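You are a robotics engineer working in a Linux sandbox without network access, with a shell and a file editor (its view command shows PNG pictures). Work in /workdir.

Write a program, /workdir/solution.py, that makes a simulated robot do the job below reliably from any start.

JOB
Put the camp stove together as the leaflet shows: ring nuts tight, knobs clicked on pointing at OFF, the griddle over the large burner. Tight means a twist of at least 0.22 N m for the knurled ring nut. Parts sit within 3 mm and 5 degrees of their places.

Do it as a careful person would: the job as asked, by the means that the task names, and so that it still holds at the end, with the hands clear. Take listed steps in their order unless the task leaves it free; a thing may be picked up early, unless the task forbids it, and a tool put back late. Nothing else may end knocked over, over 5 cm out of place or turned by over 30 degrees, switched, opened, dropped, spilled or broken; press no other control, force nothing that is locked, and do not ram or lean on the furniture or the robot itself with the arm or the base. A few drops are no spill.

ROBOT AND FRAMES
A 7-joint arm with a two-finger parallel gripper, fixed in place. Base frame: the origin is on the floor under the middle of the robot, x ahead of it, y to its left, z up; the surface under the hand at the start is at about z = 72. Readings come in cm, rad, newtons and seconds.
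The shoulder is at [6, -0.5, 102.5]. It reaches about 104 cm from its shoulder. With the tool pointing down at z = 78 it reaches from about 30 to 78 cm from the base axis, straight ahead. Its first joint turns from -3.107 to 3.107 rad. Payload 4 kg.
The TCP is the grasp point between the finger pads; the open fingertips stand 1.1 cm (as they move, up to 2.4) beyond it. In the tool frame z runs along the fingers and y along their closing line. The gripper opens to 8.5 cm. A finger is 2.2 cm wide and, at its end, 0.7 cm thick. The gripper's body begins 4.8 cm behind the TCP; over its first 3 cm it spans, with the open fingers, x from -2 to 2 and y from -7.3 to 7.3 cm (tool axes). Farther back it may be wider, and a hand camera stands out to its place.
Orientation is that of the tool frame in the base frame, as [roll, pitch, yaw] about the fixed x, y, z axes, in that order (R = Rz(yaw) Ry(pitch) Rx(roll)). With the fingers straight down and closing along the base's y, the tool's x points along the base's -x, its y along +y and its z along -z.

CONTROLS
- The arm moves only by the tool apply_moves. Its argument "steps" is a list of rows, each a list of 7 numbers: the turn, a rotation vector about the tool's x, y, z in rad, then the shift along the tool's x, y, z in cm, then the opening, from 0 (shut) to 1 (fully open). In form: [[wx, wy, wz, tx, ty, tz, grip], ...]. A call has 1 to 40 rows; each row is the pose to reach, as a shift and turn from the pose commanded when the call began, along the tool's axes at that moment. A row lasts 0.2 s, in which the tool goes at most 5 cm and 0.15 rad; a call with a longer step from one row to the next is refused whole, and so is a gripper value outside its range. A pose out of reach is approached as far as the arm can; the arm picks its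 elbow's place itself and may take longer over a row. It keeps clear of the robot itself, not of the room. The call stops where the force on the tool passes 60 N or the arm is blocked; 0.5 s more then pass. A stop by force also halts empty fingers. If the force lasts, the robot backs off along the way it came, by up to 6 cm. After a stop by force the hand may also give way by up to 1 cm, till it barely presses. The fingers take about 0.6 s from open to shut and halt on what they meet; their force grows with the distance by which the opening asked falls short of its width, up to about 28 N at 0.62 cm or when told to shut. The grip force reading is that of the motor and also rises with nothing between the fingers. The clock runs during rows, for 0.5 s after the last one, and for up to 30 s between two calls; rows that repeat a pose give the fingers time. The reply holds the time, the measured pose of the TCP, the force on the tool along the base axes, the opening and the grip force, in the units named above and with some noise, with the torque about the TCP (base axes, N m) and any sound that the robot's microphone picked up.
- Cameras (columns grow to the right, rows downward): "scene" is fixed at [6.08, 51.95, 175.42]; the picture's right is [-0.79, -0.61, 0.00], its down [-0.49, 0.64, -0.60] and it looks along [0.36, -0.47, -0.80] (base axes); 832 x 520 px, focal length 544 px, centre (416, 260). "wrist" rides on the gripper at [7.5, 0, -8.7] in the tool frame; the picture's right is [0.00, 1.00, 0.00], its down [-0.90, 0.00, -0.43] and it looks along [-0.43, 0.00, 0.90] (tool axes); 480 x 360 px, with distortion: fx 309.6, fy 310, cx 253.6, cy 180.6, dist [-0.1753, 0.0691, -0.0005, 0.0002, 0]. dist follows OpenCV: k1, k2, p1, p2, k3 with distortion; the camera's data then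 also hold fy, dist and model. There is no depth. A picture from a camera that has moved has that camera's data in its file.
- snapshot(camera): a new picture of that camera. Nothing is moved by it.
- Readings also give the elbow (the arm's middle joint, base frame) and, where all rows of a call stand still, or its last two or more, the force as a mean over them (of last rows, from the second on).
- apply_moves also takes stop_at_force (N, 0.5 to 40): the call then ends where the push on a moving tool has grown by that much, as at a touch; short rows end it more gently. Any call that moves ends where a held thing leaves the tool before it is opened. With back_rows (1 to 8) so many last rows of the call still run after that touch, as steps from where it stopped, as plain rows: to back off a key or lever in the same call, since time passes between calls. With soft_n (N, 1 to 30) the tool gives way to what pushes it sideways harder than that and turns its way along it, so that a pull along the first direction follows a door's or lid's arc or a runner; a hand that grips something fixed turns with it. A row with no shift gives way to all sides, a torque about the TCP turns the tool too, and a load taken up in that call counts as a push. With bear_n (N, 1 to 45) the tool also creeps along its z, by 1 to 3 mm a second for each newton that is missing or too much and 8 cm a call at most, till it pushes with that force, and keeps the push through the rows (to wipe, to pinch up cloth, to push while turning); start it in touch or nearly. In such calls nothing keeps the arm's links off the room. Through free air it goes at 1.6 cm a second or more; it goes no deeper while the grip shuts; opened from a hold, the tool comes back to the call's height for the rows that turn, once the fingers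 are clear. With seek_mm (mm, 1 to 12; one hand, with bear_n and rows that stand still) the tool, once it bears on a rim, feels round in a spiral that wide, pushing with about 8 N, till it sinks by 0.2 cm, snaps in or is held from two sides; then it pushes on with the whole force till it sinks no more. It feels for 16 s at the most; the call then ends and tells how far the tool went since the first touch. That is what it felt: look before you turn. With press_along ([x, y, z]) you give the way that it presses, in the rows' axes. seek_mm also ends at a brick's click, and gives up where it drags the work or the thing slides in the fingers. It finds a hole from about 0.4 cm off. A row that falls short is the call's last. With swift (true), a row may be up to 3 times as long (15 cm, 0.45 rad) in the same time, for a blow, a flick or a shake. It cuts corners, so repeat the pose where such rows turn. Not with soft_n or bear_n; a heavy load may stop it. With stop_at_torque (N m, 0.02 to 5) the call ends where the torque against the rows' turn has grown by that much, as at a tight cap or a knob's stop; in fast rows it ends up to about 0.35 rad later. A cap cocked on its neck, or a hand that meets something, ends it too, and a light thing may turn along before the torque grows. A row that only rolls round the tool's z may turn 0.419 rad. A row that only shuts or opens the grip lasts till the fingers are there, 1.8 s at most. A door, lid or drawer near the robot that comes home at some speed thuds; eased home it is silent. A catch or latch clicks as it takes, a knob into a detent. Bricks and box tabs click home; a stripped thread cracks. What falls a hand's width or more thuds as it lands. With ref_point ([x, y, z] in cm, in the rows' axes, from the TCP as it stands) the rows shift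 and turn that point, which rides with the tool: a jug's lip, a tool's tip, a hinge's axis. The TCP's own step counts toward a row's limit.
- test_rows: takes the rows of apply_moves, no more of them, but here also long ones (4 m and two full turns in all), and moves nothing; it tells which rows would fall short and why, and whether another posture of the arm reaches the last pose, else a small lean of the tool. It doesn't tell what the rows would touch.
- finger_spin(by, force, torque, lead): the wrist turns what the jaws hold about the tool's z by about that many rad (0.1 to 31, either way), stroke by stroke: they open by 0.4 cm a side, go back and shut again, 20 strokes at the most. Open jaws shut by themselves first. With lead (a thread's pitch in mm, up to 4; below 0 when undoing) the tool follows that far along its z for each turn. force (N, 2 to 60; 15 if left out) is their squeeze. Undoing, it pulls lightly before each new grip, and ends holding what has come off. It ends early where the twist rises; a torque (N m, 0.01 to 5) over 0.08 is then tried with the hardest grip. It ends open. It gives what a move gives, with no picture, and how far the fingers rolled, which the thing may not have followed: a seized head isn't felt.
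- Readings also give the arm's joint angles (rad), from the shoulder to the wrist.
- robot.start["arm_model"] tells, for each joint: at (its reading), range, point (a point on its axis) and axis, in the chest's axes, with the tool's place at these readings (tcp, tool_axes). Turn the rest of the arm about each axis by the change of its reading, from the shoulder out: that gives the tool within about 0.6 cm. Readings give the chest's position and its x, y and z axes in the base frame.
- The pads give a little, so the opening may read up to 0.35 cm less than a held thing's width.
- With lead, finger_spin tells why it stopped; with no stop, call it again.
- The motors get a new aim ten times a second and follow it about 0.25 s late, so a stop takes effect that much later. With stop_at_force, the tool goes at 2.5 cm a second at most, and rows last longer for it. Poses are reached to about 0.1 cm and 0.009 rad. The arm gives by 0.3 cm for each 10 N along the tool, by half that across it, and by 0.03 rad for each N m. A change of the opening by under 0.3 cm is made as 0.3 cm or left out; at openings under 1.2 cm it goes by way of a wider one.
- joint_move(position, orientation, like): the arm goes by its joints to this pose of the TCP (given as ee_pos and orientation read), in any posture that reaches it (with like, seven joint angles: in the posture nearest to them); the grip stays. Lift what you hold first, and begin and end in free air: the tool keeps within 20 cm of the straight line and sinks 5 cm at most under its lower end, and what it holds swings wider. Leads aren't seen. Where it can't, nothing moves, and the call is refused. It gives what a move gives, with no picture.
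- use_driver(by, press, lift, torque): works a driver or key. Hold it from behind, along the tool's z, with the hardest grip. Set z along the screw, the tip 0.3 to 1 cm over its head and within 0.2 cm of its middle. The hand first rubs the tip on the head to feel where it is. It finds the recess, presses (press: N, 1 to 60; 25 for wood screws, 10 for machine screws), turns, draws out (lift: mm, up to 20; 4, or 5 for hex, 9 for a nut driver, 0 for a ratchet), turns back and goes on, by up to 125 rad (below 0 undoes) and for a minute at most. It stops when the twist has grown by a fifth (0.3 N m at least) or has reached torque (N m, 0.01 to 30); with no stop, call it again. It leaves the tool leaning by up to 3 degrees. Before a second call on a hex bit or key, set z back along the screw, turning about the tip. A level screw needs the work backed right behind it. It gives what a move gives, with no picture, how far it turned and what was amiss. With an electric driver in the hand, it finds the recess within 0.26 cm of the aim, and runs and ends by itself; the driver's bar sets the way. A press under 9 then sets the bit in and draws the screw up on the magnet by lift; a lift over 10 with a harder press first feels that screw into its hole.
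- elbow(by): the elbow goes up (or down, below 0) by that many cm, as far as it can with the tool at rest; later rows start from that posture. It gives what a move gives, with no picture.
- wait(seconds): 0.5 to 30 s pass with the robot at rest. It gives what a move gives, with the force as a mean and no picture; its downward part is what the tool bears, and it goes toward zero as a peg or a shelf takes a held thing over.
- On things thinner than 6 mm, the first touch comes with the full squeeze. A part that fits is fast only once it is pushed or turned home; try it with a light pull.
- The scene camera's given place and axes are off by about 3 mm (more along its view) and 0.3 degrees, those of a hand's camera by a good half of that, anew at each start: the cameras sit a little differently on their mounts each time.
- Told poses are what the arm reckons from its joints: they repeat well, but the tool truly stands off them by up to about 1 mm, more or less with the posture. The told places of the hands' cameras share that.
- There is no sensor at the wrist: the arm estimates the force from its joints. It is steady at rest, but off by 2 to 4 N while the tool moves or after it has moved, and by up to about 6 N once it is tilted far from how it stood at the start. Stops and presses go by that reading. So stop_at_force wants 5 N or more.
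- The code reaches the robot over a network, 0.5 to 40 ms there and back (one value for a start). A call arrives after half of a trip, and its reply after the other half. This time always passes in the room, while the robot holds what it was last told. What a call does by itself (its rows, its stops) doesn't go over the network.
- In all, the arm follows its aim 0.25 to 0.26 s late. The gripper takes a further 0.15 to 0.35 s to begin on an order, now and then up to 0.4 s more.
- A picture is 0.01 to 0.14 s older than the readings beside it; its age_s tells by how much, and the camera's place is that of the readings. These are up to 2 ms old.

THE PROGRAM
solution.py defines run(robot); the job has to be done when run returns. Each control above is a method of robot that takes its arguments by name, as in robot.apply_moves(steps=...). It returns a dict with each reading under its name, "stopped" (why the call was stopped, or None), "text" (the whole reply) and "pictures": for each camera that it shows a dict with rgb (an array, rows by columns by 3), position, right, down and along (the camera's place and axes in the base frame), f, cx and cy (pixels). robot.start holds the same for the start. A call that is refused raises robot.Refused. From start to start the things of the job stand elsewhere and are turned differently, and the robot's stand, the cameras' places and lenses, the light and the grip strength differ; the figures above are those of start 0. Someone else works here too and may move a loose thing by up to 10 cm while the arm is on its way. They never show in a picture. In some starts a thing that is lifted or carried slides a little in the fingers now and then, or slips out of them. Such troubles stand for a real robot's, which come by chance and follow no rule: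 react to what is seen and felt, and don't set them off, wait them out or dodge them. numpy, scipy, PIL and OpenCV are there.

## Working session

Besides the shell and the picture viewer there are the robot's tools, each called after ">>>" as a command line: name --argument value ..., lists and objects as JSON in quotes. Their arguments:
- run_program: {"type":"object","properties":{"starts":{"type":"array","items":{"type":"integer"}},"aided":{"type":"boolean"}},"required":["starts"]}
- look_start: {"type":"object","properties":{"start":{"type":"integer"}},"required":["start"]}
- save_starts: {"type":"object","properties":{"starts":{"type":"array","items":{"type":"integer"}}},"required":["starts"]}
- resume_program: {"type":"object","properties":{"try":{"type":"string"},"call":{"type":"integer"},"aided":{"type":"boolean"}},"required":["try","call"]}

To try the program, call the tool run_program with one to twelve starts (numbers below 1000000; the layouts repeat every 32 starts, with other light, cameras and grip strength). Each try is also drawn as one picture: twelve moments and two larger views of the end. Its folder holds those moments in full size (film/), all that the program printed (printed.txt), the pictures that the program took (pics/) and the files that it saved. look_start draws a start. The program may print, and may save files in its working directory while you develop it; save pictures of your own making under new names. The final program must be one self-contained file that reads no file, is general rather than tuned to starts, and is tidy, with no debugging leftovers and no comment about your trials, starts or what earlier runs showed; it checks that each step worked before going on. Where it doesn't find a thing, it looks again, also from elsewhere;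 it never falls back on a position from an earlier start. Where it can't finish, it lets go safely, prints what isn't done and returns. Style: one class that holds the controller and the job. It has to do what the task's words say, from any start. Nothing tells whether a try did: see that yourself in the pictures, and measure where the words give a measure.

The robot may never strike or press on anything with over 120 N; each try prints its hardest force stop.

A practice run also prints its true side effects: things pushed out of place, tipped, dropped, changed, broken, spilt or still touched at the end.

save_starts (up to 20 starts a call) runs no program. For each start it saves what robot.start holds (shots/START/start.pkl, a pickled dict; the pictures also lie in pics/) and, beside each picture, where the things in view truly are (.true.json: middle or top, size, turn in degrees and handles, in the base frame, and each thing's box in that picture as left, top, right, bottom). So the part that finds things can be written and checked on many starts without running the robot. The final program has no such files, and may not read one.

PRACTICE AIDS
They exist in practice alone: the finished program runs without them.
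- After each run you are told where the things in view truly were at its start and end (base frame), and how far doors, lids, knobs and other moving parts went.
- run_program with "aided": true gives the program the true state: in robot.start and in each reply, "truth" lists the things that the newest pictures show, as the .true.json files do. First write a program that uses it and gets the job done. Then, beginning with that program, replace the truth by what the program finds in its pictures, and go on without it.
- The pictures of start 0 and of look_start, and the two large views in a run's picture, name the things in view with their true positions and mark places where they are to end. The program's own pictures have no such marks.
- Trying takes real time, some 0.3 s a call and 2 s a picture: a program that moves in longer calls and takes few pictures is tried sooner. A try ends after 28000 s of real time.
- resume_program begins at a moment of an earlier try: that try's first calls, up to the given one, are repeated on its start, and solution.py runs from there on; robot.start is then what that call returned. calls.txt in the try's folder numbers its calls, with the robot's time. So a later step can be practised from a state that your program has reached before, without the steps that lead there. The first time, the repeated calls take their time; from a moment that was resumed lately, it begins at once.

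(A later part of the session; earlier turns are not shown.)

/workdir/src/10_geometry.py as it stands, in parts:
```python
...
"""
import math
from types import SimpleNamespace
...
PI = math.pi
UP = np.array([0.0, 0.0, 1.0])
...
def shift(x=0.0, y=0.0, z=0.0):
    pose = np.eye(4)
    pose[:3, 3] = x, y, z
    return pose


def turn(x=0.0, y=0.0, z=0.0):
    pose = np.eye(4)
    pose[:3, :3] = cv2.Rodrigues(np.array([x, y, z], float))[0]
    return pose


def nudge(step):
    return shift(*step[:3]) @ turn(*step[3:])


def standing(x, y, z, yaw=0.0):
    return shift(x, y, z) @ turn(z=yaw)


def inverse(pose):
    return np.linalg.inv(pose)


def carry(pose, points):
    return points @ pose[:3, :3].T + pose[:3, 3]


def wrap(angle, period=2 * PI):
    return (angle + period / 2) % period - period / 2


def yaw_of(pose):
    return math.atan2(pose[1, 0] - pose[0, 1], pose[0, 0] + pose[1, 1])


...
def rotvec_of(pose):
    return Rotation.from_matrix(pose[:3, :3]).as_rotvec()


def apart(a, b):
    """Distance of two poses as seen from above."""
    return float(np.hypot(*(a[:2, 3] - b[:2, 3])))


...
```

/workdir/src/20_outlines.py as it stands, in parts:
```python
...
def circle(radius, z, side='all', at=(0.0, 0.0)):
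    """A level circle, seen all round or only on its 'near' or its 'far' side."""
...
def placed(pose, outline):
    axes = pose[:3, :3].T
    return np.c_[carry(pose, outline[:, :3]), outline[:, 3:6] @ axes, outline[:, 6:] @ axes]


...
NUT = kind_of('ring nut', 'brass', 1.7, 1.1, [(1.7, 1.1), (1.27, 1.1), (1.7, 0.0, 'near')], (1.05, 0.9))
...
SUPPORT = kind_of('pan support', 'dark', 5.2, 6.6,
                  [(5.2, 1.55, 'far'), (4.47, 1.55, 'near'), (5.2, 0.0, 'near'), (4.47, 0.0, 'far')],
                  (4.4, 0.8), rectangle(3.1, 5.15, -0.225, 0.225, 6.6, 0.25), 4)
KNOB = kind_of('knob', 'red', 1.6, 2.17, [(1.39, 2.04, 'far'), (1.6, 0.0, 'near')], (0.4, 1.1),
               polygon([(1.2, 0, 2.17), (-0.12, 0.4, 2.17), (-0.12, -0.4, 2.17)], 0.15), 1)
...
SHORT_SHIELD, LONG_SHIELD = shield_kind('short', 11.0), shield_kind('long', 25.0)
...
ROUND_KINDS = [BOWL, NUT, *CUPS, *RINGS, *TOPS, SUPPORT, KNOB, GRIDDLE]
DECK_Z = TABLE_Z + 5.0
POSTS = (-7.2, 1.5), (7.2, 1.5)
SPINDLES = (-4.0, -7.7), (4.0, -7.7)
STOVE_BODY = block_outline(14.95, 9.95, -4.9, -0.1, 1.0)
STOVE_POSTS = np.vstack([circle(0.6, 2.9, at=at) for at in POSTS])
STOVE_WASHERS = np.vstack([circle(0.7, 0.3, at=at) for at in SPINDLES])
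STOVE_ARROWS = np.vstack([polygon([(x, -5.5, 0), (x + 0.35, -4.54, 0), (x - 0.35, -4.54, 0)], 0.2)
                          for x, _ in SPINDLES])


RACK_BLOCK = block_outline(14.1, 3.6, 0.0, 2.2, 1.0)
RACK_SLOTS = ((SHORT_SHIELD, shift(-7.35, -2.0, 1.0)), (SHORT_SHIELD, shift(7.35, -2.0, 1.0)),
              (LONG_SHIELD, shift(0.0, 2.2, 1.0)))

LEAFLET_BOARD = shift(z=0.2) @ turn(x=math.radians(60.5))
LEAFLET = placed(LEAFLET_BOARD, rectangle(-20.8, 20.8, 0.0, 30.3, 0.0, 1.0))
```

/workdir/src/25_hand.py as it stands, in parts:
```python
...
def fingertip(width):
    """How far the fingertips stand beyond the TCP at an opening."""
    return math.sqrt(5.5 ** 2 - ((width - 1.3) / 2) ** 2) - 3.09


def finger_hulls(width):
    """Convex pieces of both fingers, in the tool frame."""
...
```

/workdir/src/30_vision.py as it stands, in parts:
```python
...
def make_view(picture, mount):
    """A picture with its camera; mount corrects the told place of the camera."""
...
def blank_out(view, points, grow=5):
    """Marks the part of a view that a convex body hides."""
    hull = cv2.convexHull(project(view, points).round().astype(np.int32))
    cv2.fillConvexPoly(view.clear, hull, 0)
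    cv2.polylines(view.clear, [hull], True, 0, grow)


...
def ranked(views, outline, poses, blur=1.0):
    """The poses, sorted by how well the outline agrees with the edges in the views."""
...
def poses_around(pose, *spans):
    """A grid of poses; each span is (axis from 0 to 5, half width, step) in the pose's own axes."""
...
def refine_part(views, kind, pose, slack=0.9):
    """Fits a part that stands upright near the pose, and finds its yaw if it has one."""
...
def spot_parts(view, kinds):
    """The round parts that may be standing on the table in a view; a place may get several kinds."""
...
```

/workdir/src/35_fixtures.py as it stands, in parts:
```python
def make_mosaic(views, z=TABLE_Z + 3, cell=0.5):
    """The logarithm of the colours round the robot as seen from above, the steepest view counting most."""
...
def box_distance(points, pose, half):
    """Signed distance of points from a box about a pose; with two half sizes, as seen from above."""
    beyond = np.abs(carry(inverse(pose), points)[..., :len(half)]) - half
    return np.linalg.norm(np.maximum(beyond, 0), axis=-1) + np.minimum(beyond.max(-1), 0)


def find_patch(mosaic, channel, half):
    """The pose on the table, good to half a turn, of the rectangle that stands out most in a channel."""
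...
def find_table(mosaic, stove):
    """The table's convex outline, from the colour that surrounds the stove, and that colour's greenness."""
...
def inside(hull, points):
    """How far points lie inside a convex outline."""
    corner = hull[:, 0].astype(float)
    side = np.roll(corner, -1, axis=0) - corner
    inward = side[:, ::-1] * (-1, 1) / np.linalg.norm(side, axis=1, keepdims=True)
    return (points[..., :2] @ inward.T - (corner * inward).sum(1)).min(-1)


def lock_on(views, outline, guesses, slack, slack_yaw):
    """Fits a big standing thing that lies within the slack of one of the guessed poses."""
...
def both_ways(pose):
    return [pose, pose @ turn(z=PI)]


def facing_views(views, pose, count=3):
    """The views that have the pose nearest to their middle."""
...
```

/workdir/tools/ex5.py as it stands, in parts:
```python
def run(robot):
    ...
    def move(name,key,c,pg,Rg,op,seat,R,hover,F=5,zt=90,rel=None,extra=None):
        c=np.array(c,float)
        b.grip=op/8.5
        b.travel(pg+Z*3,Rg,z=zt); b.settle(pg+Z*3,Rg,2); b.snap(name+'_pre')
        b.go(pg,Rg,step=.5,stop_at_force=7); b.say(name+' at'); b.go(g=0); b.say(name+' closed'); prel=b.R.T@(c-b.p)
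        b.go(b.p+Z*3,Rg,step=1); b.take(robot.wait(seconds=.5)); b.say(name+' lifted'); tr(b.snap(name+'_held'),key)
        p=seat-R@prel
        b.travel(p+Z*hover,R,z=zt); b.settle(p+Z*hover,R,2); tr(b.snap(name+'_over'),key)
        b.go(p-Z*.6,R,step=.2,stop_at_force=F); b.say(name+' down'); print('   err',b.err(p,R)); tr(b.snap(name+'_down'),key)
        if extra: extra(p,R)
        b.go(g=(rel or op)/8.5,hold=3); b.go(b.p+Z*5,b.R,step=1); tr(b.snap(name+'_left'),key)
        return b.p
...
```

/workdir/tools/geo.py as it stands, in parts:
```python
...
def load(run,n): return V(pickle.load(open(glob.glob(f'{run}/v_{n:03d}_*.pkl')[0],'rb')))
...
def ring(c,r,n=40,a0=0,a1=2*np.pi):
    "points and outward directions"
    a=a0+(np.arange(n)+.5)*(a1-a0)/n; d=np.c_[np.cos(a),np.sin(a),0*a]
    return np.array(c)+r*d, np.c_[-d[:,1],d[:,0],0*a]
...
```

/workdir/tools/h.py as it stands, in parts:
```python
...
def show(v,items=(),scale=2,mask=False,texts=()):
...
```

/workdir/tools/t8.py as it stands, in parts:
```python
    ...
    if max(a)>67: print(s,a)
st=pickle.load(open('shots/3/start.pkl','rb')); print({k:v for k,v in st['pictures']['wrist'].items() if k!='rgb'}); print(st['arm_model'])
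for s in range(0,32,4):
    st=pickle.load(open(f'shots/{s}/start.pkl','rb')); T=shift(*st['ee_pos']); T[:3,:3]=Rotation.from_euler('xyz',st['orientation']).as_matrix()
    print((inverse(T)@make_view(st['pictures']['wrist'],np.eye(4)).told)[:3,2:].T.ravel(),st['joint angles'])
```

```bash
cd /workdir && cat > src/40_space.py <<'EOF'
# ------------------------------------------------------------------ reach and paths

SHOULDER = np.array([6.0, 0.0, 102.5])
UPPER_ARM, FOREARM, WRIST_TO_TCP = 42.08, 31.43, 30.95
LONGEST_SPAN, MOST_BEND, MOST_ROLL = 72.3, 1.95, 2.45


def tool_pose(yaw, pitch=0.0, lean=0.0):
    """Fingers down, the camera's side toward yaw; pitch swings the tips to that side, lean across it."""
    return turn(z=yaw) @ turn(y=-pitch) @ turn(x=PI + lean)


def camera_pose(target, distance, slant, yaw):
    """The tool pose whose camera looks at a point; with a slant above 0 it stands toward yaw from it."""
    pose = tool_pose(yaw, CAMERA_SLANT - slant)
    gaze = np.array([-math.sin(CAMERA_SLANT), 0.0, math.cos(CAMERA_SLANT)])
    return shift(*target) @ pose @ shift(*(-CAMERA_IN_HAND - distance * gaze))


def azimuth_of(points):
    return np.arctan2(points[..., 1] - SHOULDER[1], points[..., 0] - SHOULDER[0])


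def around_arm(radius, azimuth, z):
    return np.array([SHOULDER[0] + radius * math.cos(azimuth), SHOULDER[1] + radius * math.sin(azimuth), z])


def wrist_of(poses):
    """The wrist's place relative to the shoulder."""
    return poses[..., :3, 3] - WRIST_TO_TCP * poses[..., :3, 2] - SHOULDER


def roll_of(poses):
    """The tool's yaw relative to the direction in which the arm reaches out."""
    yaw = np.arctan2(poses[..., 1, 0] + poses[..., 0, 1], poses[..., 0, 0] - poses[..., 1, 1])
    return wrap(yaw - azimuth_of(poses[..., :3, 3]))


def reach_margin(poses):
    """Roughly how many cm the tool poses lie inside the arm's reach."""
    wrist = wrist_of(poses)
    span, outward = np.linalg.norm(wrist, axis=-1), np.hypot(wrist[..., 0], wrist[..., 1])
    fold = np.clip((FOREARM ** 2 + span ** 2 - UPPER_ARM ** 2) / (2 * FOREARM * span), -1, 1)
    rise = np.arctan2(wrist[..., 2], outward) - np.arccos(fold)
    axis = poses[..., :3, 2]
    along = np.cos(rise) * (wrist[..., :2] * axis[..., :2]).sum(-1) / outward + np.sin(rise) * axis[..., 2]
    return np.min([LONGEST_SPAN - span, span - 25.0, outward - 14.0,
                   20 * (MOST_BEND - np.arccos(np.clip(along, -1, 1))),
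                   10 * (MOST_ROLL - np.abs(roll_of(poses)))], axis=0)


def within_reach(poses):
    """The poses, drawn in toward the arm where they lie too far out."""
    poses, wrist = np.array(poses), wrist_of(poses)
    outward = np.hypot(wrist[..., 0], wrist[..., 1])
    excess = np.maximum(outward - np.sqrt(np.maximum(LONGEST_SPAN ** 2 - wrist[..., 2] ** 2, 0)), 0)
    poses[..., :2, 3] -= wrist[..., :2] * (excess / outward)[..., None]
    return poses


def to_polar(pose):
    """Radius, azimuth, height and roll of a tool pose, and its lean about two axes."""
    place, roll = pose[:3, 3], roll_of(pose)
    lean = rotvec_of(turn(z=-roll - azimuth_of(place)) @ pose @ turn(x=PI))
    return np.array([np.hypot(*(place - SHOULDER)[:2]), azimuth_of(place), place[2], roll, *lean[:2]])


def swing(start, end):
    """The path between two polar poses, as a function of shares from 0 to 1."""
    def path(shares):
        return within_reach(np.array([
            standing(*around_arm(radius, azimuth, z), azimuth + roll) @ turn(lean_x, lean_y) @ turn(x=PI)
            for radius, azimuth, z, roll, lean_x, lean_y in start + np.outer(shares, end - start)]))
    return path


def straight(start, end):
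    """The straight path between two poses, as a function of shares from 0 to 1."""
    move = inverse(start) @ end
    step = np.r_[move[:3, 3], rotvec_of(move)]
    return lambda shares: np.array([start @ nudge(share * step) for share in shares])


def paced(path, stride):
    """Poses along a path, one for each row of a move, with a gentle start and stop."""
    shares = np.linspace(0, 1, 41)
    poses = path(shares)
    moves = inverse(poses[:-1]) @ poses[1:]
    rows = np.maximum(np.linalg.norm(moves[:, :3, 3], axis=1) / stride,
                      Rotation.from_matrix(moves[:, :3, :3]).magnitude() / 0.135)
    rows = np.r_[0, np.cumsum(rows + 1e-9)]
    speeds = np.zeros(0)
    while speeds.sum() < rows[-1]:
        count = np.arange(len(speeds) + 1) + 1
        speeds = np.minimum(np.minimum(count, count[::-1]) / 3, 1)
    return path(np.interp(np.cumsum(speeds) / speeds.sum() * rows[-1], rows, shares))


# ------------------------------------------------------------------ clearance
# Obstacles are boxes and upright cylinders; the hand and what it holds are sets of spheres.

def box(pose, half_x, half_y, bottom, top):
    return SimpleNamespace(pose=pose @ shift(z=(bottom + top) / 2), half=(half_x, half_y, (top - bottom) / 2))


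def cylinder(pose, radius, top):
    return SimpleNamespace(pose=pose @ shift(z=top / 2), half=(radius, top / 2))


def solids_of(kind, pose):
    if kind.family == 'shield':
        return [box(pose, kind.radius, 0.2, 0.0, kind.height)]
    if kind is SUPPORT:
        prongs = [box(pose @ turn(z=k * PI / 2) @ shift(4.15), 1.05, 0.25, 0.0, kind.height) for k in range(4)]
        return [cylinder(pose, kind.radius, 1.55), *prongs]
    return [cylinder(pose, kind.radius, kind.height)]


def deck_solids(stove):
    """The shield channels and the spindles."""
    return [box(stove @ shift(y=8.7), 13.1, 0.7, 0.0, 1.8),
            *(box(stove @ shift(x, 1.9), 0.7, 6.1, 0.0, 1.8) for x in (-14.0, 14.0)),
            *(cylinder(stove @ shift(*at), 0.7, 1.4) for at in SPINDLES)]


def hand_spheres(width):
    """Rows of x, y, z and radius in the tool frame."""
    tip, gap = fingertip(width), width / 2
    half = []
    for depth in (0.4, 1.1, 1.9, 2.7, 3.5):
        radius = 0.38 + 0.09 * depth
        half += [(side * (1.1 - radius), gap + radius, tip - depth, radius) for side in (-1, 0, 1)]
    for x in (-0.6, 0.6):
        half += [(x, gap + 1.2, tip - 4.6, 1.0), (x, gap + 1.6, tip - 5.9, 1.5)]
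    half += [(0, 2.2, -7.2, 2.4), (0, 3.9 + 0.14 * width, -7.6, 2.4), (0, 3.6, -10.5, 2.8), (5.7, 2.3, -16.3, 3.8)]
    middle = [(8.3, 0, -10.0, 2.8), (-5.0, 0, -13.0, 2.7), (0, 0, -11.5, 4.2),
              *((0, 0, z, 5.0) for z in (-16, -20, -24, -28, -32))]
    return np.vstack([half, np.array(half) * (1, -1, 1, 1), middle])


def underside_spheres(kind, pose):
    """Spheres over the underside of a part at a pose."""
    if kind.family == 'shield':
        points = np.outer(np.linspace(0.2 - kind.radius, kind.radius - 0.2, 17), (1, 0, 0))
    else:
        points = np.vstack([circle(kind.radius - 0.2, 0.0)[::3, :3], circle(kind.radius / 2, 0.0)[::4, :3], 0 * UP])
    return np.c_[carry(pose, points + 0.2 * UP), np.full(len(points), 0.2)]


def clearance(poses, spheres, solids):
    """For each tool pose, the least distance of the spheres from the solids, up to 5 cm."""
    points = spheres[:, :3] @ np.swapaxes(poses[..., :3, :3], -1, -2) + poses[..., None, :3, 3]
    least = np.full(poses.shape[:-2], 5.0)
    for solid in solids:
        local = np.abs(carry(inverse(solid.pose), points))
        if len(solid.half) == 2:
            local = np.stack([np.hypot(local[..., 0], local[..., 1]), local[..., 2]], -1)
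        beyond = local - solid.half
        distance = np.linalg.norm(np.maximum(beyond, 0), axis=-1) + np.minimum(beyond.max(-1), 0)
        least = np.minimum(least, (distance - spheres[:, 3]).min(-1))
    return least


def backed(poses, distances):
    """Each tool pose drawn back along its own axis by each of the distances."""
    return within_reach(poses[..., None, :, :] @ np.array([shift(z=-d) for d in distances]))


def lifted(poses, heights):
    """Each tool pose raised by each of the heights."""
    return within_reach(np.array([shift(z=h) for h in heights]) @ poses[..., None, :, :])


def pose_costs(poses, opening, solids):
    """How awkward it is to reach, and to leave, each tool pose; infinite where it can't be done."""
    margin = reach_margin(poses)
    costs = np.full(len(poses), np.inf)
    usable = margin >= 0
    if usable.any():
        hand = hand_spheres(opening)
        ways = np.concatenate([backed(poses[usable], (0, 1.5, 3.5, 6, 9)), lifted(poses[usable], (3, 7, 11))], 1)
        room = clearance(ways, hand, solids).min(1)
        costs[usable] = np.where(room > 0.25, 2 * np.maximum(1.6 - room, 0) ** 2, np.inf)
    return costs + 0.05 * np.maximum(3 - margin, 0) ** 2 + 0.05 * roll_of(poses) ** 2


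EOF
cat > src/45_steps.py <<'EOF'
# ------------------------------------------------------------------ grasps and steps

ALL_YAWS = np.arange(24) * PI / 12
LOWEST_TIP = 0.17


def grasp_of(pinch, depth, width, opening, yaw, pitch=0.0, lean=0.0):
    """A grasp whose pads meet at a point of the part, their tips reaching about depth beyond it."""
    drop = 1.1 * abs(math.sin(pitch))
    depth = min(depth, (pinch[2] - LOWEST_TIP - drop) / math.cos(pitch))
    pose = shift(*pinch) @ tool_pose(yaw, pitch, lean) @ shift(z=depth - fingertip(width))
    return SimpleNamespace(pose=pose, width=width, opening=opening, cost=2.5 * abs(pitch))


def rim_grasps():
    """Pinches of a drip bowl's sloping wall."""
    grasps = []
    for yaw, side, pitch in itertools.product(ALL_YAWS, (-1, 1), np.radians((0, -10, 10, 18))):
        height = 1.15 + 0.55 * abs(math.sin(pitch))
        pinch = carry(turn(z=yaw), np.array([0.0, side * 4.07, height]))
        grasp = grasp_of(pinch, 0.5, 0.35, 1.3, yaw, pitch, -side * math.radians(23))
        grasp.cost += 8 * abs(pitch)
        grasps.append(grasp)
    return grasps


def grasps_for(kind):
    """All the ways to hold a part, as tool poses in its frame."""
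    if kind is BOWL:
        return rim_grasps()
    if kind is SUPPORT:
        return [grasp_of(carry(turn(z=yaw), np.array([-4.35, 0.0, 5.7])), 0.9, 0.45, 2.0, yaw, pitch)
                for yaw in ALL_YAWS[::6] for pitch in np.radians(np.arange(-10, 61, 5))]
    pitches = np.radians((0, -16, -8, 8, 15, 21, 26, 31, 36, 42))
    if kind is GRIDDLE:
        return [grasp_of((x, 0.0, 2.4), 1.15, 0.4, 2.0, yaw, pitch)
                for x in (-5.18, 5.18) for yaw in (-PI / 2, PI / 2) for pitch in pitches]
    if kind.family == 'shield':
        return [grasp_of((0.0, 0.0, 9.1), 0.9, 0.22, 2.0, yaw) for yaw in (0, PI)]
    height, depth = {'nut': (0.7, 0.37), 'cup': (1.9, 0.5), 'ring': (1.05, 0.4), 'top': (0.85, 0.3),
                     'knob': (1.3, 0.6)}[kind.family]
    width = 2.92 if kind is KNOB else 2 * kind.radius
    return [grasp_of((0.0, 0.0, height), depth, width, 2 * kind.radius + 1.4, yaw, pitch)
            for yaw in ALL_YAWS for pitch in pitches]


def step_of(kind, at, height, hover, guide=None, yaws=ALL_YAWS, force=6.0):
    """One part's place on the stove.

    It is lowered from hover cm above that place till it presses with the force; guide is the
    outline, about the deck under it, of what it goes onto.
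    """
    return SimpleNamespace(kind=kind, seat=shift(*at, height), hover=hover, yaws=yaws, force=force,
                           guide=None if guide is None else placed(shift(z=-height), guide))


def leaflet_steps():
    post, washer = circle(0.6, 2.9), circle(0.7, 0.3)
    burners = list(zip(POSTS, CUPS, RINGS, TOPS))
    return [
        *(step_of(BOWL, at, 0.0, 3.6, post) for at in POSTS),
        *(step_of(NUT, at, 0.3, 3.3, post) for at in POSTS),
        *(step_of(cup, at, 1.55, 2.2, post) for at, cup, _, _ in burners),
        *(step_of(ring, at, 3.45, 1.6, placed(shift(z=1.55), cup.rounds)) for at, cup, ring, _ in burners),
        *(step_of(top, at, 4.38, 1.6, placed(shift(z=3.45), ring.rounds)) for at, _, ring, top in burners),
        *(step_of(SUPPORT, at, 0.0, 3.0, BOWL.rounds, ALL_YAWS[3::6]) for at in POSTS),
        *(step_of(KNOB, at, 0.3, 2.0, washer, [PI / 2]) for at in SPINDLES),
        step_of(GRIDDLE, POSTS[0], 5.9, 1.8, None, [-PI / 2, PI / 2]),
        *(step_of(SHORT_SHIELD, (x, 1.9), 0.0, 2.7, None, [-PI / 2, PI / 2], 12.0) for x in (-14.0, 14.0)),
        step_of(LONG_SHIELD, (0.0, 8.7), 0.0, 2.7, None, [0.0, PI], 12.0)]


EOF
sed -i 's/^import math$/import itertools\nimport math/' src/10_geometry.py; tail -c 200 src/35_fixtures.py | cat -A | tail -4
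```

```text
        return -(ray @ view.pose[:3, 2]) / np.linalg.norm(ray)$
    return sorted(views, key=off_centre)[:count]$
$
$
```

```bash
cd /workdir && python3 - <<'EOF'
p='src/45_steps.py'; s=open(p).read()
s=s.replace('''    return SimpleNamespace(pose=pose, width=width, opening=opening, cost=2.5 * abs(pitch))
''','''    return SimpleNamespace(pose=pose, held=inverse(pose), width=width, opening=opening, cost=2.5 * abs(pitch))
''')
s=s.replace('''        height = 1.15 + 0.55 * abs(math.sin(pitch))
        pinch = carry(turn(z=yaw), np.array([0.0, side * 4.07, height]))
        grasp = grasp_of(pinch, 0.5, 0.35, 1.3, yaw, pitch, -side * math.radians(23))
        grasp.cost += 8 * abs(pitch)
        grasps.append(grasp)
    return grasps
''','''        pinch = np.array([1.1 * math.sin(pitch), side * 4.07, 1.15 + 0.9 * abs(math.sin(pitch))])
        grasp = grasp_of(carry(turn(z=yaw), pinch), 0.5, 0.35, 1.3, yaw, pitch, -side * math.radians(23))
        grasp.cost += 8 * abs(pitch)
        grasps.append(grasp)
    return grasps


def shield_grasps():
    """Pinches of a shield's top edge; one that is taken with a lean comes to lie flat between the pads."""
    grasps = []
    for yaw, lean in itertools.product((0, PI), np.radians(np.arange(-14, 15, 1))):
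        grasp = grasp_of((0.0, 0.0, 9.1), 0.9, 0.22, 2.0, yaw, 0.0, lean)
        grasp.held = grasp_of((0.0, 0.0, 9.1), 0.9, 0.22, 2.0, yaw).held
        grasp.cost = 15 * abs(lean)
        grasps.append(grasp)
    return grasps
''')
s=s.replace('''    if kind is SUPPORT:
        return [grasp_of(''','''    if kind.family == 'shield':
        return shield_grasps()
    if kind is SUPPORT:
        return [grasp_of(''')
s=s.replace('''    if kind.family == 'shield':
        return [grasp_of((0.0, 0.0, 9.1), 0.9, 0.22, 2.0, yaw) for yaw in (0, PI)]
''','')
open(p,'w').write(s)
EOF
cat > src/50_job.py <<'EOF'
# ------------------------------------------------------------------ the job

STOVE_MARKS = np.vstack([STOVE_POSTS, STOVE_WASHERS, STOVE_ARROWS])
STOVE_OUTLINE = np.vstack([STOVE_BODY, STOVE_MARKS])
MOUNT_SPREAD = (0.2, 0.2, 0.35, 0.006, 0.006, 0.006)
SEARCH_OFFSETS = [(0.0, 0.0), (0.0, 0.0), *((r * math.cos(a), r * math.sin(a))
                                            for r in (0.15, 0.3) for a in np.arange(6) * PI / 3 + 3.5 * r)]
ATTEMPTS = 6
NUT_TORQUE = 0.33


class StoveAssembler:
    """Drives the arm, keeps track of what stands where, and works through the leaflet."""

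    def __init__(self, robot):
        self.robot = robot
        self.mount = np.eye(4)
        self.stove = self.table = self.rack = self.leaflet = None
        self.sightings, self.shields, self.fitted = [], [], []
        self.held = None
        self.read(robot.start)
        self.aim, self.opening = self.tool, FULL_OPENING

    # -------------------------------------------------------------- the arm

    def read(self, reply):
        self.tool = shift(*reply['ee_pos'])
        self.tool[:3, :3] = Rotation.from_euler('xyz', reply['orientation']).as_matrix()
        self.width, self.joints = reply['width'], reply['joint angles']
        return reply

    def send(self, poses, **options):
        """Moves through the poses, one row each, and keeps track of the pose that is commanded."""
        for first in range(0, len(poses), 40):
            batch = np.array(poses[first:first + 40])
            moves = inverse(self.aim) @ batch
            rows = np.c_[Rotation.from_matrix(moves[:, :3, :3]).as_rotvec(), moves[:, :3, 3],
                         np.full(len(moves), min(self.opening / FULL_OPENING, 1.0))]
            reply = self.read(self.robot.apply_moves(steps=rows.tolist(), **options))
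            miss = inverse(batch[-1]) @ self.tool
            miss = np.r_[miss[:3, 3], rotvec_of(miss)]
            on_track = not reply['stopped'] and np.all(np.abs(miss) < (0.25, 0.25, 0.25, 0.03, 0.03, 0.03))
            self.aim = batch[-1] @ nudge(0.15 * miss) if on_track else self.tool
            if reply['stopped']:
                if 'stop_at_force' not in options or 'as much as was asked' not in reply['stopped']:
                    raise RuntimeError(f"a move was stopped: {reply['stopped']}")
                break
        return reply

    def move(self, goal, stride=3.0):
        """Goes straight to a pose."""
        for _ in range(3):
            self.send(paced(straight(self.aim, goal), stride))
            miss = inverse(goal) @ self.tool
            if np.linalg.norm(miss[:3, 3]) < 0.25 and np.linalg.norm(rotvec_of(miss)) < 0.03:
                return
        raise RuntimeError('the arm fell short of a pose')

    def set_jaws(self, opening):
        self.opening = opening
        self.send([self.aim])

    def spheres(self):
        """The hand and what it holds."""
        hand = np.vstack([hand_spheres(self.width), hand_spheres(max(self.opening, 0.0))])
        return hand if self.held is None else np.vstack([hand, underside_spheres(self.held.kind, self.held.pose)])

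    def travel(self, goal, floor=0.0):
        """Goes up, round the arm's axis at the lowest height that is clear, and down to a pose."""
        start, end = to_polar(self.aim), to_polar(goal)
        start[3] = self.joints[6] + wrap(start[3] - self.joints[6])
        spheres, solids = self.spheres(), self.solids()
        wanted = min(1.5, clearance(goal, spheres, solids) - 0.1)
        routes = []
        for z in np.arange(max(min(start[2], end[2]), floor), max(116.0, start[2], end[2], floor) + 1, 1.5):
            over_start, over_end = start.copy(), end.copy()
            over_start[2], over_end[2] = max(z, start[2]), max(z, end[2])
            room = clearance(swing(over_start, over_end)(np.linspace(0, 1, 70)), spheres, solids).min()
            routes.append((room, [start, over_start, over_end, end]))
            if room >= wanted:
                break
        corners = max(routes, key=lambda route: route[0])[1]
        poses = [pose for a, b in zip(corners, corners[1:]) if np.abs(a - b).max() > 1e-3
                 for pose in paced(swing(a, b), 4.5)]
        if poses:
            self.send(poses)
        if np.abs(self.tool - goal).max() > 0.25:
            self.move(goal)

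    def press_down(self, goal, force, beyond=0.5):
        """Lowers the tool onto a pose till it presses with a force; returns how far above it that was."""
        height = self.aim[2, 3] - goal[2, 3]
        levels = np.r_[np.arange(height - 0.3, 1.0, -0.3), np.arange(min(height - 0.15, 0.9), -beyond, -0.15)]
        reply = self.send(lifted(goal, levels), stop_at_force=force)
        return self.tool[2, 3] - goal[2, 3], reply

    # -------------------------------------------------------------- looking

    def look(self):
        """A picture from the hand's camera, with the fingers masked out."""
        view = make_view(self.robot.snapshot(camera='wrist')['pictures']['wrist'], self.mount)
        for hull in finger_hulls(self.width):
            blank_out(view, carry(self.tool, hull))
        return view

    def look_at(self, target, distance, slant, roll, floor=0.0):
        """A picture of a point, from farther off or at another slant where the hand has no room."""
        spheres, solids = self.spheres(), self.solids()
        yaw = azimuth_of(target) + roll
        choices = [camera_pose(target, distance + more, slant - less, yaw - share * roll)
                   for more, less, share in itertools.product((0, 5, 10, 20), (0, 0.2, 0.4, 0.7), (0, 0.5, 1))]
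        choices = np.array(choices)
        usable = (reach_margin(choices) >= 0) & (clearance(choices, spheres, solids) > 2)
        if not usable.any():
            raise RuntimeError('there is no room to look from')
        self.travel(choices[usable.argmax()], floor)
        return self.look()

    def sweep(self, radius, distance, slant, azimuths):
        """Pictures of the table from high up, round the arm."""
        if abs(azimuths[0] - azimuth_of(self.tool[:3, 3])) > abs(azimuths[-1] - azimuth_of(self.tool[:3, 3])):
            azimuths = azimuths[::-1]
        views = []
        for azimuth in azimuths:
            self.travel(camera_pose(around_arm(radius, azimuth, TABLE_Z), distance, slant, azimuth), 110.0)
            views.append(self.look())
        return views

    def near_sweep(self):
        return self.sweep(54.0, 60.0, -0.3, np.radians(np.arange(-84, 85, 28)))

    def far_sweep(self, offset=0.0):
        azimuths = [a for a in np.radians(np.arange(-120, 121, 24)) + offset
                    if inside(self.table, around_arm(70.0, a, TABLE_Z)) > -4]
        return self.sweep(70.0, 50.0, 0.0, azimuths)

    def unwind(self):
        """Rises, and takes up the arm's plain posture with the elbow on top."""
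        self.move(within_reach(shift(z=114.0 - self.tool[2, 3]) @ self.tool))
        azimuth = float(np.clip(azimuth_of(self.tool[:3, 3]), -1.4, 1.4))
        goal = shift(*around_arm(42.0, azimuth, 116.0)) @ tool_pose(azimuth, 0.4)
        try:
            self.read(self.robot.joint_move(
                position=goal[:3, 3].tolist(), like=[azimuth, 0.0, 0.0, 1.4, 0.0, 1.3, 0.0],
                orientation=Rotation.from_matrix(goal[:3, :3]).as_euler('xyz').tolist()))
            self.aim = self.tool
        except self.robot.Refused:
            self.travel(goal)

    def survey(self):
        """Finds the table, the stove, the rack, the leaflet and the loose parts."""
        self.unwind()
        views = self.near_sweep()
        mosaic = make_mosaic(views)
        guess = find_patch(mosaic, mosaic.green, (15, 10)) @ shift(z=DECK_Z - TABLE_Z)
        self.stove = lock_on(facing_views(views, guess), STOVE_OUTLINE, both_ways(guess), (2, 2), 0.12).pose
        self.table, _ = find_table(mosaic, self.stove)
        views += self.far_sweep()
        self.find_furniture(views)
        self.calibrate()
        for view in views:
            view.pose = view.told @ self.mount
            self.note_parts(view)

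    def find_furniture(self, views):
        mosaic = make_mosaic(views)
        self.table, green = find_table(mosaic, self.stove)
        depth = inside(self.table, mosaic.grid)
        free = box_distance(mosaic.grid, self.stove, (15, 10)) > 1.5
        guess = find_patch(mosaic, np.clip(green - mosaic.green, -0.05, 0.4) * (free & (depth > 1)), (14, 4))
        self.rack = lock_on(facing_views(views, guess), FULL_RACK, both_ways(guess), (3, 8), 0.2).pose
        self.shields = [SimpleNamespace(kind=kind, pose=self.rack @ slot) for kind, slot in RACK_SLOTS]
        free &= (depth > -12) & (np.linalg.norm((mosaic.grid - SHOULDER)[..., :2], axis=2) > 30)
        guess = find_patch(mosaic, np.clip(mosaic.green - green, 0, 0.15) * free, (21, 7))
        guess = max(both_ways(guess), key=lambda pose: pose[:2, 1] @ (pose[:2, 3] - SHOULDER[:2])) @ shift(y=-6)
        scene = make_view(self.robot.snapshot(camera='scene')['pictures']['scene'], np.eye(4))
        self.leaflet = lock_on([*facing_views(views, guess, 4), scene], LEAFLET, [guess], (6, 7), 0.25).pose

    def calibrate(self):
        """Measures the stove's pose and the camera's true mount together, in views from all round."""
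        middle, (large, small) = self.stove[:3, 3], (carry(self.stove, np.array([*at, 2.9])) for at in POSTS)
        views = [self.look_at(*aim, floor=92.0) for aim in (
            (middle, 32, 0.0, 0.0), (middle, 26, 0.3, -1.9), (large, 18, 0.45, -1.0), (middle, 23, 0.0, 0.5),
            (small, 18, 0.45, 1.2), (middle, 26, 0.3, 1.9))]
        self.stove = lock_on(views[:2], STOVE_OUTLINE, both_ways(self.stove), (1, 1), 0.04).pose
        for outline, reach in ((STOVE_OUTLINE, 6.0), (STOVE_MARKS, 4.0), (STOVE_MARKS, 2.0)):
            found = fit(views, outline, self.stove, (1, 1, 0.1, 0, 0, 0.1), reach, MOUNT_SPREAD)
            self.stove, self.mount = found.pose, self.mount @ found.mount
            for view in views:
                view.pose = view.told @ self.mount
        if found.match < 0.4:
            raise RuntimeError('the stove was not found')

    # -------------------------------------------------------------- what stands where

    def note_parts(self, view):
        """Adds the loose parts that a view shows to the sightings, and returns them."""
        view = SimpleNamespace(**{**vars(view), 'clear': view.clear.copy(), 'fields': {}})
        blank_out(view, carry(self.stove, corners(-15, 15, -10, 10, -5, 0)))
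        blank_out(view, carry(self.leaflet @ LEAFLET_BOARD, corners(-21, 21, 0, 30, 0, 0)))
        for shield in self.shields:
            blank_out(view, carry(shield.pose, corners(-shield.kind.radius, shield.kind.radius, 0, 0, 0, 10)))
        found = [part for part in spot_parts(view, ROUND_KINDS) if inside(self.table, part.pose[:3, 3]) > -2
                 and box_distance(part.pose[:3, 3], self.stove, (15, 10)) > 1
                 and box_distance(part.pose[:3, 3], self.rack, (14, 3.5)) > 1]
        for part in found:
            part.weight = part.match ** 2 * part.seen * 50 / np.linalg.norm((part.pose - view.pose)[:3, 3])
        self.sightings += found
        return found

    def forget(self, part):
        self.sightings = [other for other in self.sightings if not overlap(part, other)]

    def loose_parts(self):
        """One part for each place that has sightings: of the kind that they favour, the surest first."""
        parts, left = [], sorted(self.sightings, key=lambda part: -part.weight)
        while left:
            here = [part for part in left if overlap(part, left[0])]
            left = [part for part in left if not overlap(part, left[0])]
            votes = [sum(other.weight for other in here if other.kind is part.kind) for part in here]
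            parts.append((max(votes), here[int(np.argmax(votes))]))
        return [part for _, part in sorted(parts, key=lambda entry: -entry[0])]

    def solids(self, without=(), body=True):
        """Everything that the hand has to keep clear of, but for some parts and maybe the stove's body."""
        if self.leaflet is None:
            return []
        solids = [box(self.rack, 14.1, 3.6, 0.0, 2.6), *deck_solids(self.stove),
                  box(self.leaflet @ LEAFLET_BOARD @ shift(y=15.2), 21.3, 15.7, -1.0, 0.3),
                  *(cylinder(self.stove @ shift(*at), 1.0, 2.9) for at in POSTS)]
        if body:
            solids += [box(self.stove, 15.0, 10.0, -5.0, 0.0), box(self.stove @ shift(9.0, 10.6), 4.0, 0.6, -4.0, -1.0)]
        for part in self.loose_parts() + self.shields + self.fitted:
            if not any(part is other for other in without):
                solids += solids_of(part.kind, part.pose)
        return solids

    # -------------------------------------------------------------- planning

    def placings(self, step, seat, held, opening):
        """The tool poses that put a held part at its seat, with their costs."""
        below = [part for part in self.fitted if apart(part.pose, seat) < 1 and step.kind is not SUPPORT]
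        poses = np.array([seat @ turn(z=yaw) @ inverse(held) for yaw in step.yaws])
        solids = [solid for solid in self.solids(below, body=False) if apart(solid.pose, seat) > 0.5]
        return poses, pose_costs(poses, opening, near(solids, seat))

    def plan(self, part, step):
        """The grasp that suits both where the part stands and where it goes."""
        grasps = grasps_for(part.kind)
        poses = part.pose @ np.array([grasp.pose for grasp in grasps])
        costs = pose_costs(poses, grasps[0].opening, near(self.solids([part]), part.pose))
        costs += [grasp.cost for grasp in grasps] + 0.1 * np.abs(roll_of(poses) - roll_of(self.tool))
        best, least = None, np.inf
        for index in np.argsort(costs):
            if costs[index] + 0.05 >= least:
                break
            grasp = grasps[index]
            cost = costs[index] + self.placings(step, self.stove @ step.seat, grasp.held, grasp.opening)[1].min()
            if cost < least:
                best, least = grasp, cost
        if best is None:
            raise RuntimeError(f'there is no way to take the {part.kind.name}')
        return best

    # -------------------------------------------------------------- taking

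    def find(self, kind):
        """A loose part of a kind; looks the table over again where none is known."""
        if kind.family == 'shield':
            return self.measure_shield(next(part for part in self.shields if part.kind is kind))
        for search in (self.far_sweep, self.near_sweep, lambda: self.far_sweep(0.2), None):
            parts = [part for part in self.loose_parts() if part.kind is kind]
            if parts:
                return parts[0]
            for view in search() if search else ():
                self.note_parts(view)
        raise RuntimeError(f'no {kind.name} was found')

    def measure_shield(self, shield):
        """Measures a shield in the rack from two sides, where its ends show."""
        middle = carry(shield.pose, 6 * UP)
        facing = min((wrap(yaw_of(shield.pose) + side - azimuth_of(middle)) for side in (-PI / 2, PI / 2)), key=abs)
        shield.views = [self.look_at(middle, 20 + shield.kind.radius, -0.55, facing + side) for side in (-0.3, 0.3)]
        outline = shield.kind.outline
        pose = ranked(shield.views, outline, poses_around(shield.pose, (0, 1.6, 0.1), (1, 0.6, 0.1)))[0]
        found = fit(shield.views, outline, pose, (1, 0.3, 0.05, 0.02, 0, 0.01))
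        if found.match < 0.3:
            raise RuntimeError(f'the {shield.kind.name} is not in the rack')
        shield.pose = found.pose
        return shield

    def confirm(self, part, view, sightings=()):
        """Takes a part's pose from a close view, or forgets the part if it is not there."""
        if part.kind.family == 'shield':
            part.pose = fit([*part.views, view], part.kind.outline, part.pose, (0.1, 0.2, 0.02, 0.02, 0, 0.01)).pose
            return
        found = refine_part([view], part.kind, part.pose)
        rivals = [other for other in sightings if overlap(other, part) and other.kind is not part.kind
                  and other.match > found.match + 0.1]
        self.forget(part)
        if found.match < 0.45 or found.seen < 0.3 or rivals:
            self.sightings += [other for other in sightings if overlap(other, part)]
            raise RuntimeError(f'the {part.kind.name} is not where it was')
        if part.kind.symmetry:
            period = 2 * PI / part.kind.symmetry
            found.pose = found.pose @ turn(z=period * round((yaw_of(part.pose) - yaw_of(found.pose)) / period))
        part.pose, part.weight = found.pose, 10.0
        self.sightings.append(part)

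    def pick(self, part, step):
        """Takes a part up, looking at it again as the hand comes near."""
        grasp = self.plan(part, step)
        for _ in range(3):
            self.opening = grasp.opening
            self.travel(backed(part.pose @ grasp.pose, [9.0])[0])
            view = self.look()
            self.confirm(part, view, self.note_parts(view))
            grasp = self.plan(part, step)
            if np.abs(backed(part.pose @ grasp.pose, [9.0])[0] - self.tool).max() < 0.3 + 1.2 * np.eye(4)[3].max():
                break
        self.move(backed(part.pose @ grasp.pose, [2.4])[0])
        self.confirm(part, self.look())
        goal = part.pose @ grasp.pose
        self.move(backed(goal, [2.1])[0])
        self.send(backed(goal, (1.7, 1.3, 0.9, 0.6, 0.35, 0.15, 0.0, 0.0)), stop_at_force=8.0)
        if np.linalg.norm((self.tool - goal)[:3, 3]) > 0.25:
            raise RuntimeError(f'the fingers met something on their way to the {part.kind.name}')
        self.set_jaws(0.0)
        if not 0.5 * grasp.width < self.width < grasp.width + 0.35:
            raise RuntimeError(f'the fingers did not close on the {part.kind.name}')
        self.held = SimpleNamespace(kind=part.kind, pose=grasp.held, grasp=grasp, width=self.width)
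        if part.kind.family == 'shield':
            self.shields = [other for other in self.shields if other is not part]
            self.send(lifted(self.aim, np.arange(1, 9) * 0.4))
            return
        self.forget(part)
        found = fit([self.look()], part.kind.outline, part.pose, (0.3, 0.3, 0.02, 0.01, 0.01, 0.1), 5.0)
        self.held.pose = inverse(self.tool) @ found.pose
        self.move(lifted(self.aim, [2.0])[0], 1.0)

    def check_hold(self, view):
        """Makes sure that the part is still held, and measures it anew if it has slid."""
        held = self.held
        if self.width < 0.5 * held.width:
            raise RuntimeError(f'the {held.kind.name} has slipped out')
        if held.kind.family == 'shield':
            return
        pads = self.tool @ shift(z=fingertip(self.width) - 0.6)
        outline = placed(inverse(pads) @ self.tool @ held.pose, held.kind.outline)
        still = fit([view], outline, pads, (0.02, 0.01, 0.02, 0.01, 0.004, 0.004), 2.0)
        guess = ranked([view], outline, poses_around(pads, (0, 0.9, 0.1), (2, 0.9, 0.15), (4, 0.2, 0.05)))[0]
        slid = fit([view], outline, guess, (0.2, 0.02, 0.2, 0.01, 0.05, 0.01))
        if slid.match > still.match + 0.15:
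            held.pose = inverse(self.tool) @ slid.pose @ inverse(pads) @ self.tool @ held.pose

    # -------------------------------------------------------------- fitting

    def follow_stove(self, step, view):
        """The seat of a step as a view shows it."""
        seat = self.stove @ step.seat
        kind = self.held.kind
        view = SimpleNamespace(**{**vars(view), 'clear': view.clear.copy(), 'fields': {}})
        if kind is not SUPPORT and kind.family != 'shield':
            blank_out(view, carry(self.tool @ self.held.pose, np.vstack([circle(kind.radius, z)[:, :3] for z in (0, kind.height)])))
        whole = fit([view], np.vstack([STOVE_BODY, STOVE_ARROWS]), self.stove, (0.1, 0.1, 0.02, 0, 0, 0.005))
        if step.guide is not None:
            found = fit([view], step.guide, seat, (0.1, 0.1, 0, 0, 0, 0), 4.0)
            if found.match > 0.5 and found.seen > 0.5:
                return found.pose
        return seat

    def put_on(self, step):
        """Carries the held part over its place and lowers it home."""
        kind, grasp = step.kind, self.held.grasp
        seat = self.stove @ step.seat
        poses, costs = self.placings(step, seat, self.held.pose, grasp.opening)
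        spin = turn(z=step.yaws[np.argmin(costs + 0.05 * np.abs(roll_of(poses) - roll_of(self.tool)))])
        goal = seat @ spin @ inverse(self.held.pose)
        aside = goal[:3, 0] * (1, 1, 0) * (0.0 if step.guide is None or kind is SUPPORT else -0.9 * kind.radius)
        self.travel(lifted(shift(*aside) @ goal, [8.0])[0])
        view = self.look()
        self.check_hold(view)
        seat = self.follow_stove(step, view)
        rest = 0.9 if kind is NUT else 0.0
        for offset in SEARCH_OFFSETS:
            self.move(lifted(shift(*offset) @ seat @ spin @ inverse(self.held.pose), [step.hover])[0])
            before = self.held.pose
            self.check_hold(self.look())
            goal = shift(*offset) @ seat @ spin @ inverse(self.held.pose)
            if self.held.pose is not before:
                self.move(lifted(goal, [step.hover])[0])
            gap, _ = self.press_down(goal, step.force)
            if gap < rest + 0.3:
                break
            self.move(lifted(self.aim, [0.5])[0], 1.0)
        else:
            raise RuntimeError(f'the {kind.name} does not go home')
        if kind is KNOB:
            self.press_down(goal, 28.0, 1.4)
        self.held = None
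        self.set_jaws(grasp.opening)
        if kind is NUT:
            self.tighten(seat)
        self.move(backed(self.aim, [6.0])[0], 2.0)
        self.check_seat(step, seat @ spin)

    def tighten(self, seat):
        """Runs the nut down its post till it is tight."""
        opening = self.opening
        roll = float(np.clip(roll_of(self.tool), -2, 2))
        goal = seat @ shift(z=0.9 + 0.33 + fingertip(3.4))
        goal[:3, :3] = tool_pose(azimuth_of(goal[:3, 3]) + roll)[:3, :3]
        self.move(goal, 1.0)
        for _ in range(5):
            reply = self.read(self.robot.finger_spin(by=16.0, force=20.0, torque=NUT_TORQUE, lead=1.5))
            self.aim, self.opening = self.tool, opening
            if reply['stopped']:
                break
        if 'torque asked' not in (reply['stopped'] or ''):
            raise RuntimeError('the ring nut does not come tight')

    def check_seat(self, step, seat):
        """Looks whether the part that was let go sits in its place."""
        kind = step.kind
        found = fit([self.look()], kind.outline, seat, (0.15, 0.15, 0.1, 0.02, 0.02, 0.1), 5.0)
        self.fitted.append(SimpleNamespace(kind=kind, pose=seat))

    def recover(self):
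        """Gets the hand free and empty after a mishap."""
        if self.held is not None:
            raise SystemError('holding')
        if self.opening == 0.0:
            self.set_jaws(self.width + 1.2)
        self.move(backed(self.aim, [6.0])[0], 2.0)

    def fit_part(self, step):
        for attempt in range(ATTEMPTS):
            try:
                self.pick(self.find(step.kind), step)
                self.put_on(step)
                return
            except RuntimeError:
                self.recover()
                if attempt == ATTEMPTS - 1:
                    raise

    def run(self):
        steps = leaflet_steps()
        try:
            self.survey()
            while steps:
                self.fit_part(steps[0])
                steps.pop(0)
        except (RuntimeError, self.robot.Refused) as trouble:
            print(f'Stopped, because {trouble}. Not fitted:', ', '.join(step.kind.name for step in steps))
        self.move(lifted(self.aim, [max(0.0, 108.0 - self.aim[2, 3])])[0])


def run(robot):
    StoveAssembler(robot).run()
EOF
python3 - <<'EOF'
p='/workdir/src/40_space.py'; s=open(p).read()
s=s.replace('''def hand_spheres(width):''','''def near(solids, pose):
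    """The solids that a hand working at the pose could touch."""
    return [solid for solid in solids if apart(solid.pose, pose) < 30 + max(solid.half)]


def overlap(part, other):
    return apart(part.pose, other.pose) < 0.7 * (part.kind.radius + other.kind.radius)


def hand_spheres(width):''')
open(p,'w').write(s)
p='/workdir/src/20_outlines.py'; s=open(p).read()
s=s.replace('''              (LONG_SHIELD, shift(0.0, 2.2, 1.0)))
''','''              (LONG_SHIELD, shift(0.0, 2.2, 1.0)))
FULL_RACK = np.vstack([RACK_BLOCK, *(placed(slot, kind.outline) for kind, slot in RACK_SLOTS)])
''').replace('''in SPINDLES])


RACK_BLOCK''','''in SPINDLES])

RACK_BLOCK''')
open(p,'w').write(s)
EOF
cat runs/008_start3/calls.txt | head -20; python3 -c "
import json
T=json.load(open('shots/0/pics/000_scene.true.json'))['things']
print([t for t in T if 'shield' in t['name']])"
```

```text
1 7.3 s apply_moves
2 8.4 s apply_moves
3 9.2 s apply_moves
4 9.9 s apply_moves
5 10.7 s apply_moves
6 11.4 s apply_moves
7 12.1 s apply_moves
8 14.9 s apply_moves
9 16.4 s apply_moves
10 17.2 s apply_moves
11 17.9 s apply_moves
12 18.6 s apply_moves
13 19.4 s apply_moves
14 20.1 s apply_moves
15 20.9 s apply_moves
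16 23.6 s apply_moves
17 25.1 s apply_moves
18 25.9 s apply_moves
19 26.6 s apply_moves
20 27.4 s apply_moves
[{'name': 'short wind shield', 'centre': [65.9, 2.1, 78.0], 'size': [11.0, 0.2, 10.0], 'yaw': -91.0, 'tilt': 2, 'foot_top_z': [73.0, 83.0], 'box': [319, 221, 357, 274]}, {'name': 'short wind shield', 'centre': [65.7, -12.7, 78.0], 'size': [11.0, 0.2, 10.0], 'yaw': -91.0, 'tilt': 2, 'foot_top_z': [73.0, 83.0], 'box': [364, 183, 397, 235]}, {'name': 'long wind shield', 'centre': [70.0, -5.4, 78.0], 'size': [25.0, 0.2, 10.0], 'yaw': -91.0, 'tilt': 2, 'foot_top_z': [73.0, 83.0], 'box': [306, 176, 382, 264]}]
```

```bash
cd /workdir && ls runs/008_start3/pics | head -8; ls runs/008_start3/pics | wc -l; awk '{print $4}' runs/008_start3/calls.txt | sort | uniq -c; cat runs/008_start3/pics/*_wrist.json | head -c 500; df -h /workdir | tail -1; du -sh runs/008_start3
```

```text
136_wrist.json
136_wrist.png
143_wrist.json
143_wrist.png
148_wrist.json
148_wrist.png
155_wrist.json
155_wrist.png
90
    219 apply_moves
      4 finger_spin
     66 snapshot
      8 wait
{"position": [51.75, 8.61, 89.03], "right": [-0.4911, -0.8711, 0.0024], "down": [-0.7952, 0.4494, 0.4071], "along": [-0.3557, 0.198, -0.9134], "f": 309.6, "cx": 253.6, "cy": 180.6, "fy": 310.0, "dist": [-0.1753, 0.0691, -0.0005, 0.0002, 0], "model": "radial", "age_s": 0.034}{"position": [34.11, -45.66, 87.29], "right": [-0.9976, -0.0686, -0.0073], "down": [-0.065, 0.9016, 0.4278], "along": [-0.0228, 0.4273, -0.9039], "f": 309.6, "cx": 253.6, "cy": 180.6, "fy": 310.0, "dist": [-0.1753, 0.0691, -0/dev/vda        252G  2.1G   80G   3% /
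51M	runs/008_start3
```

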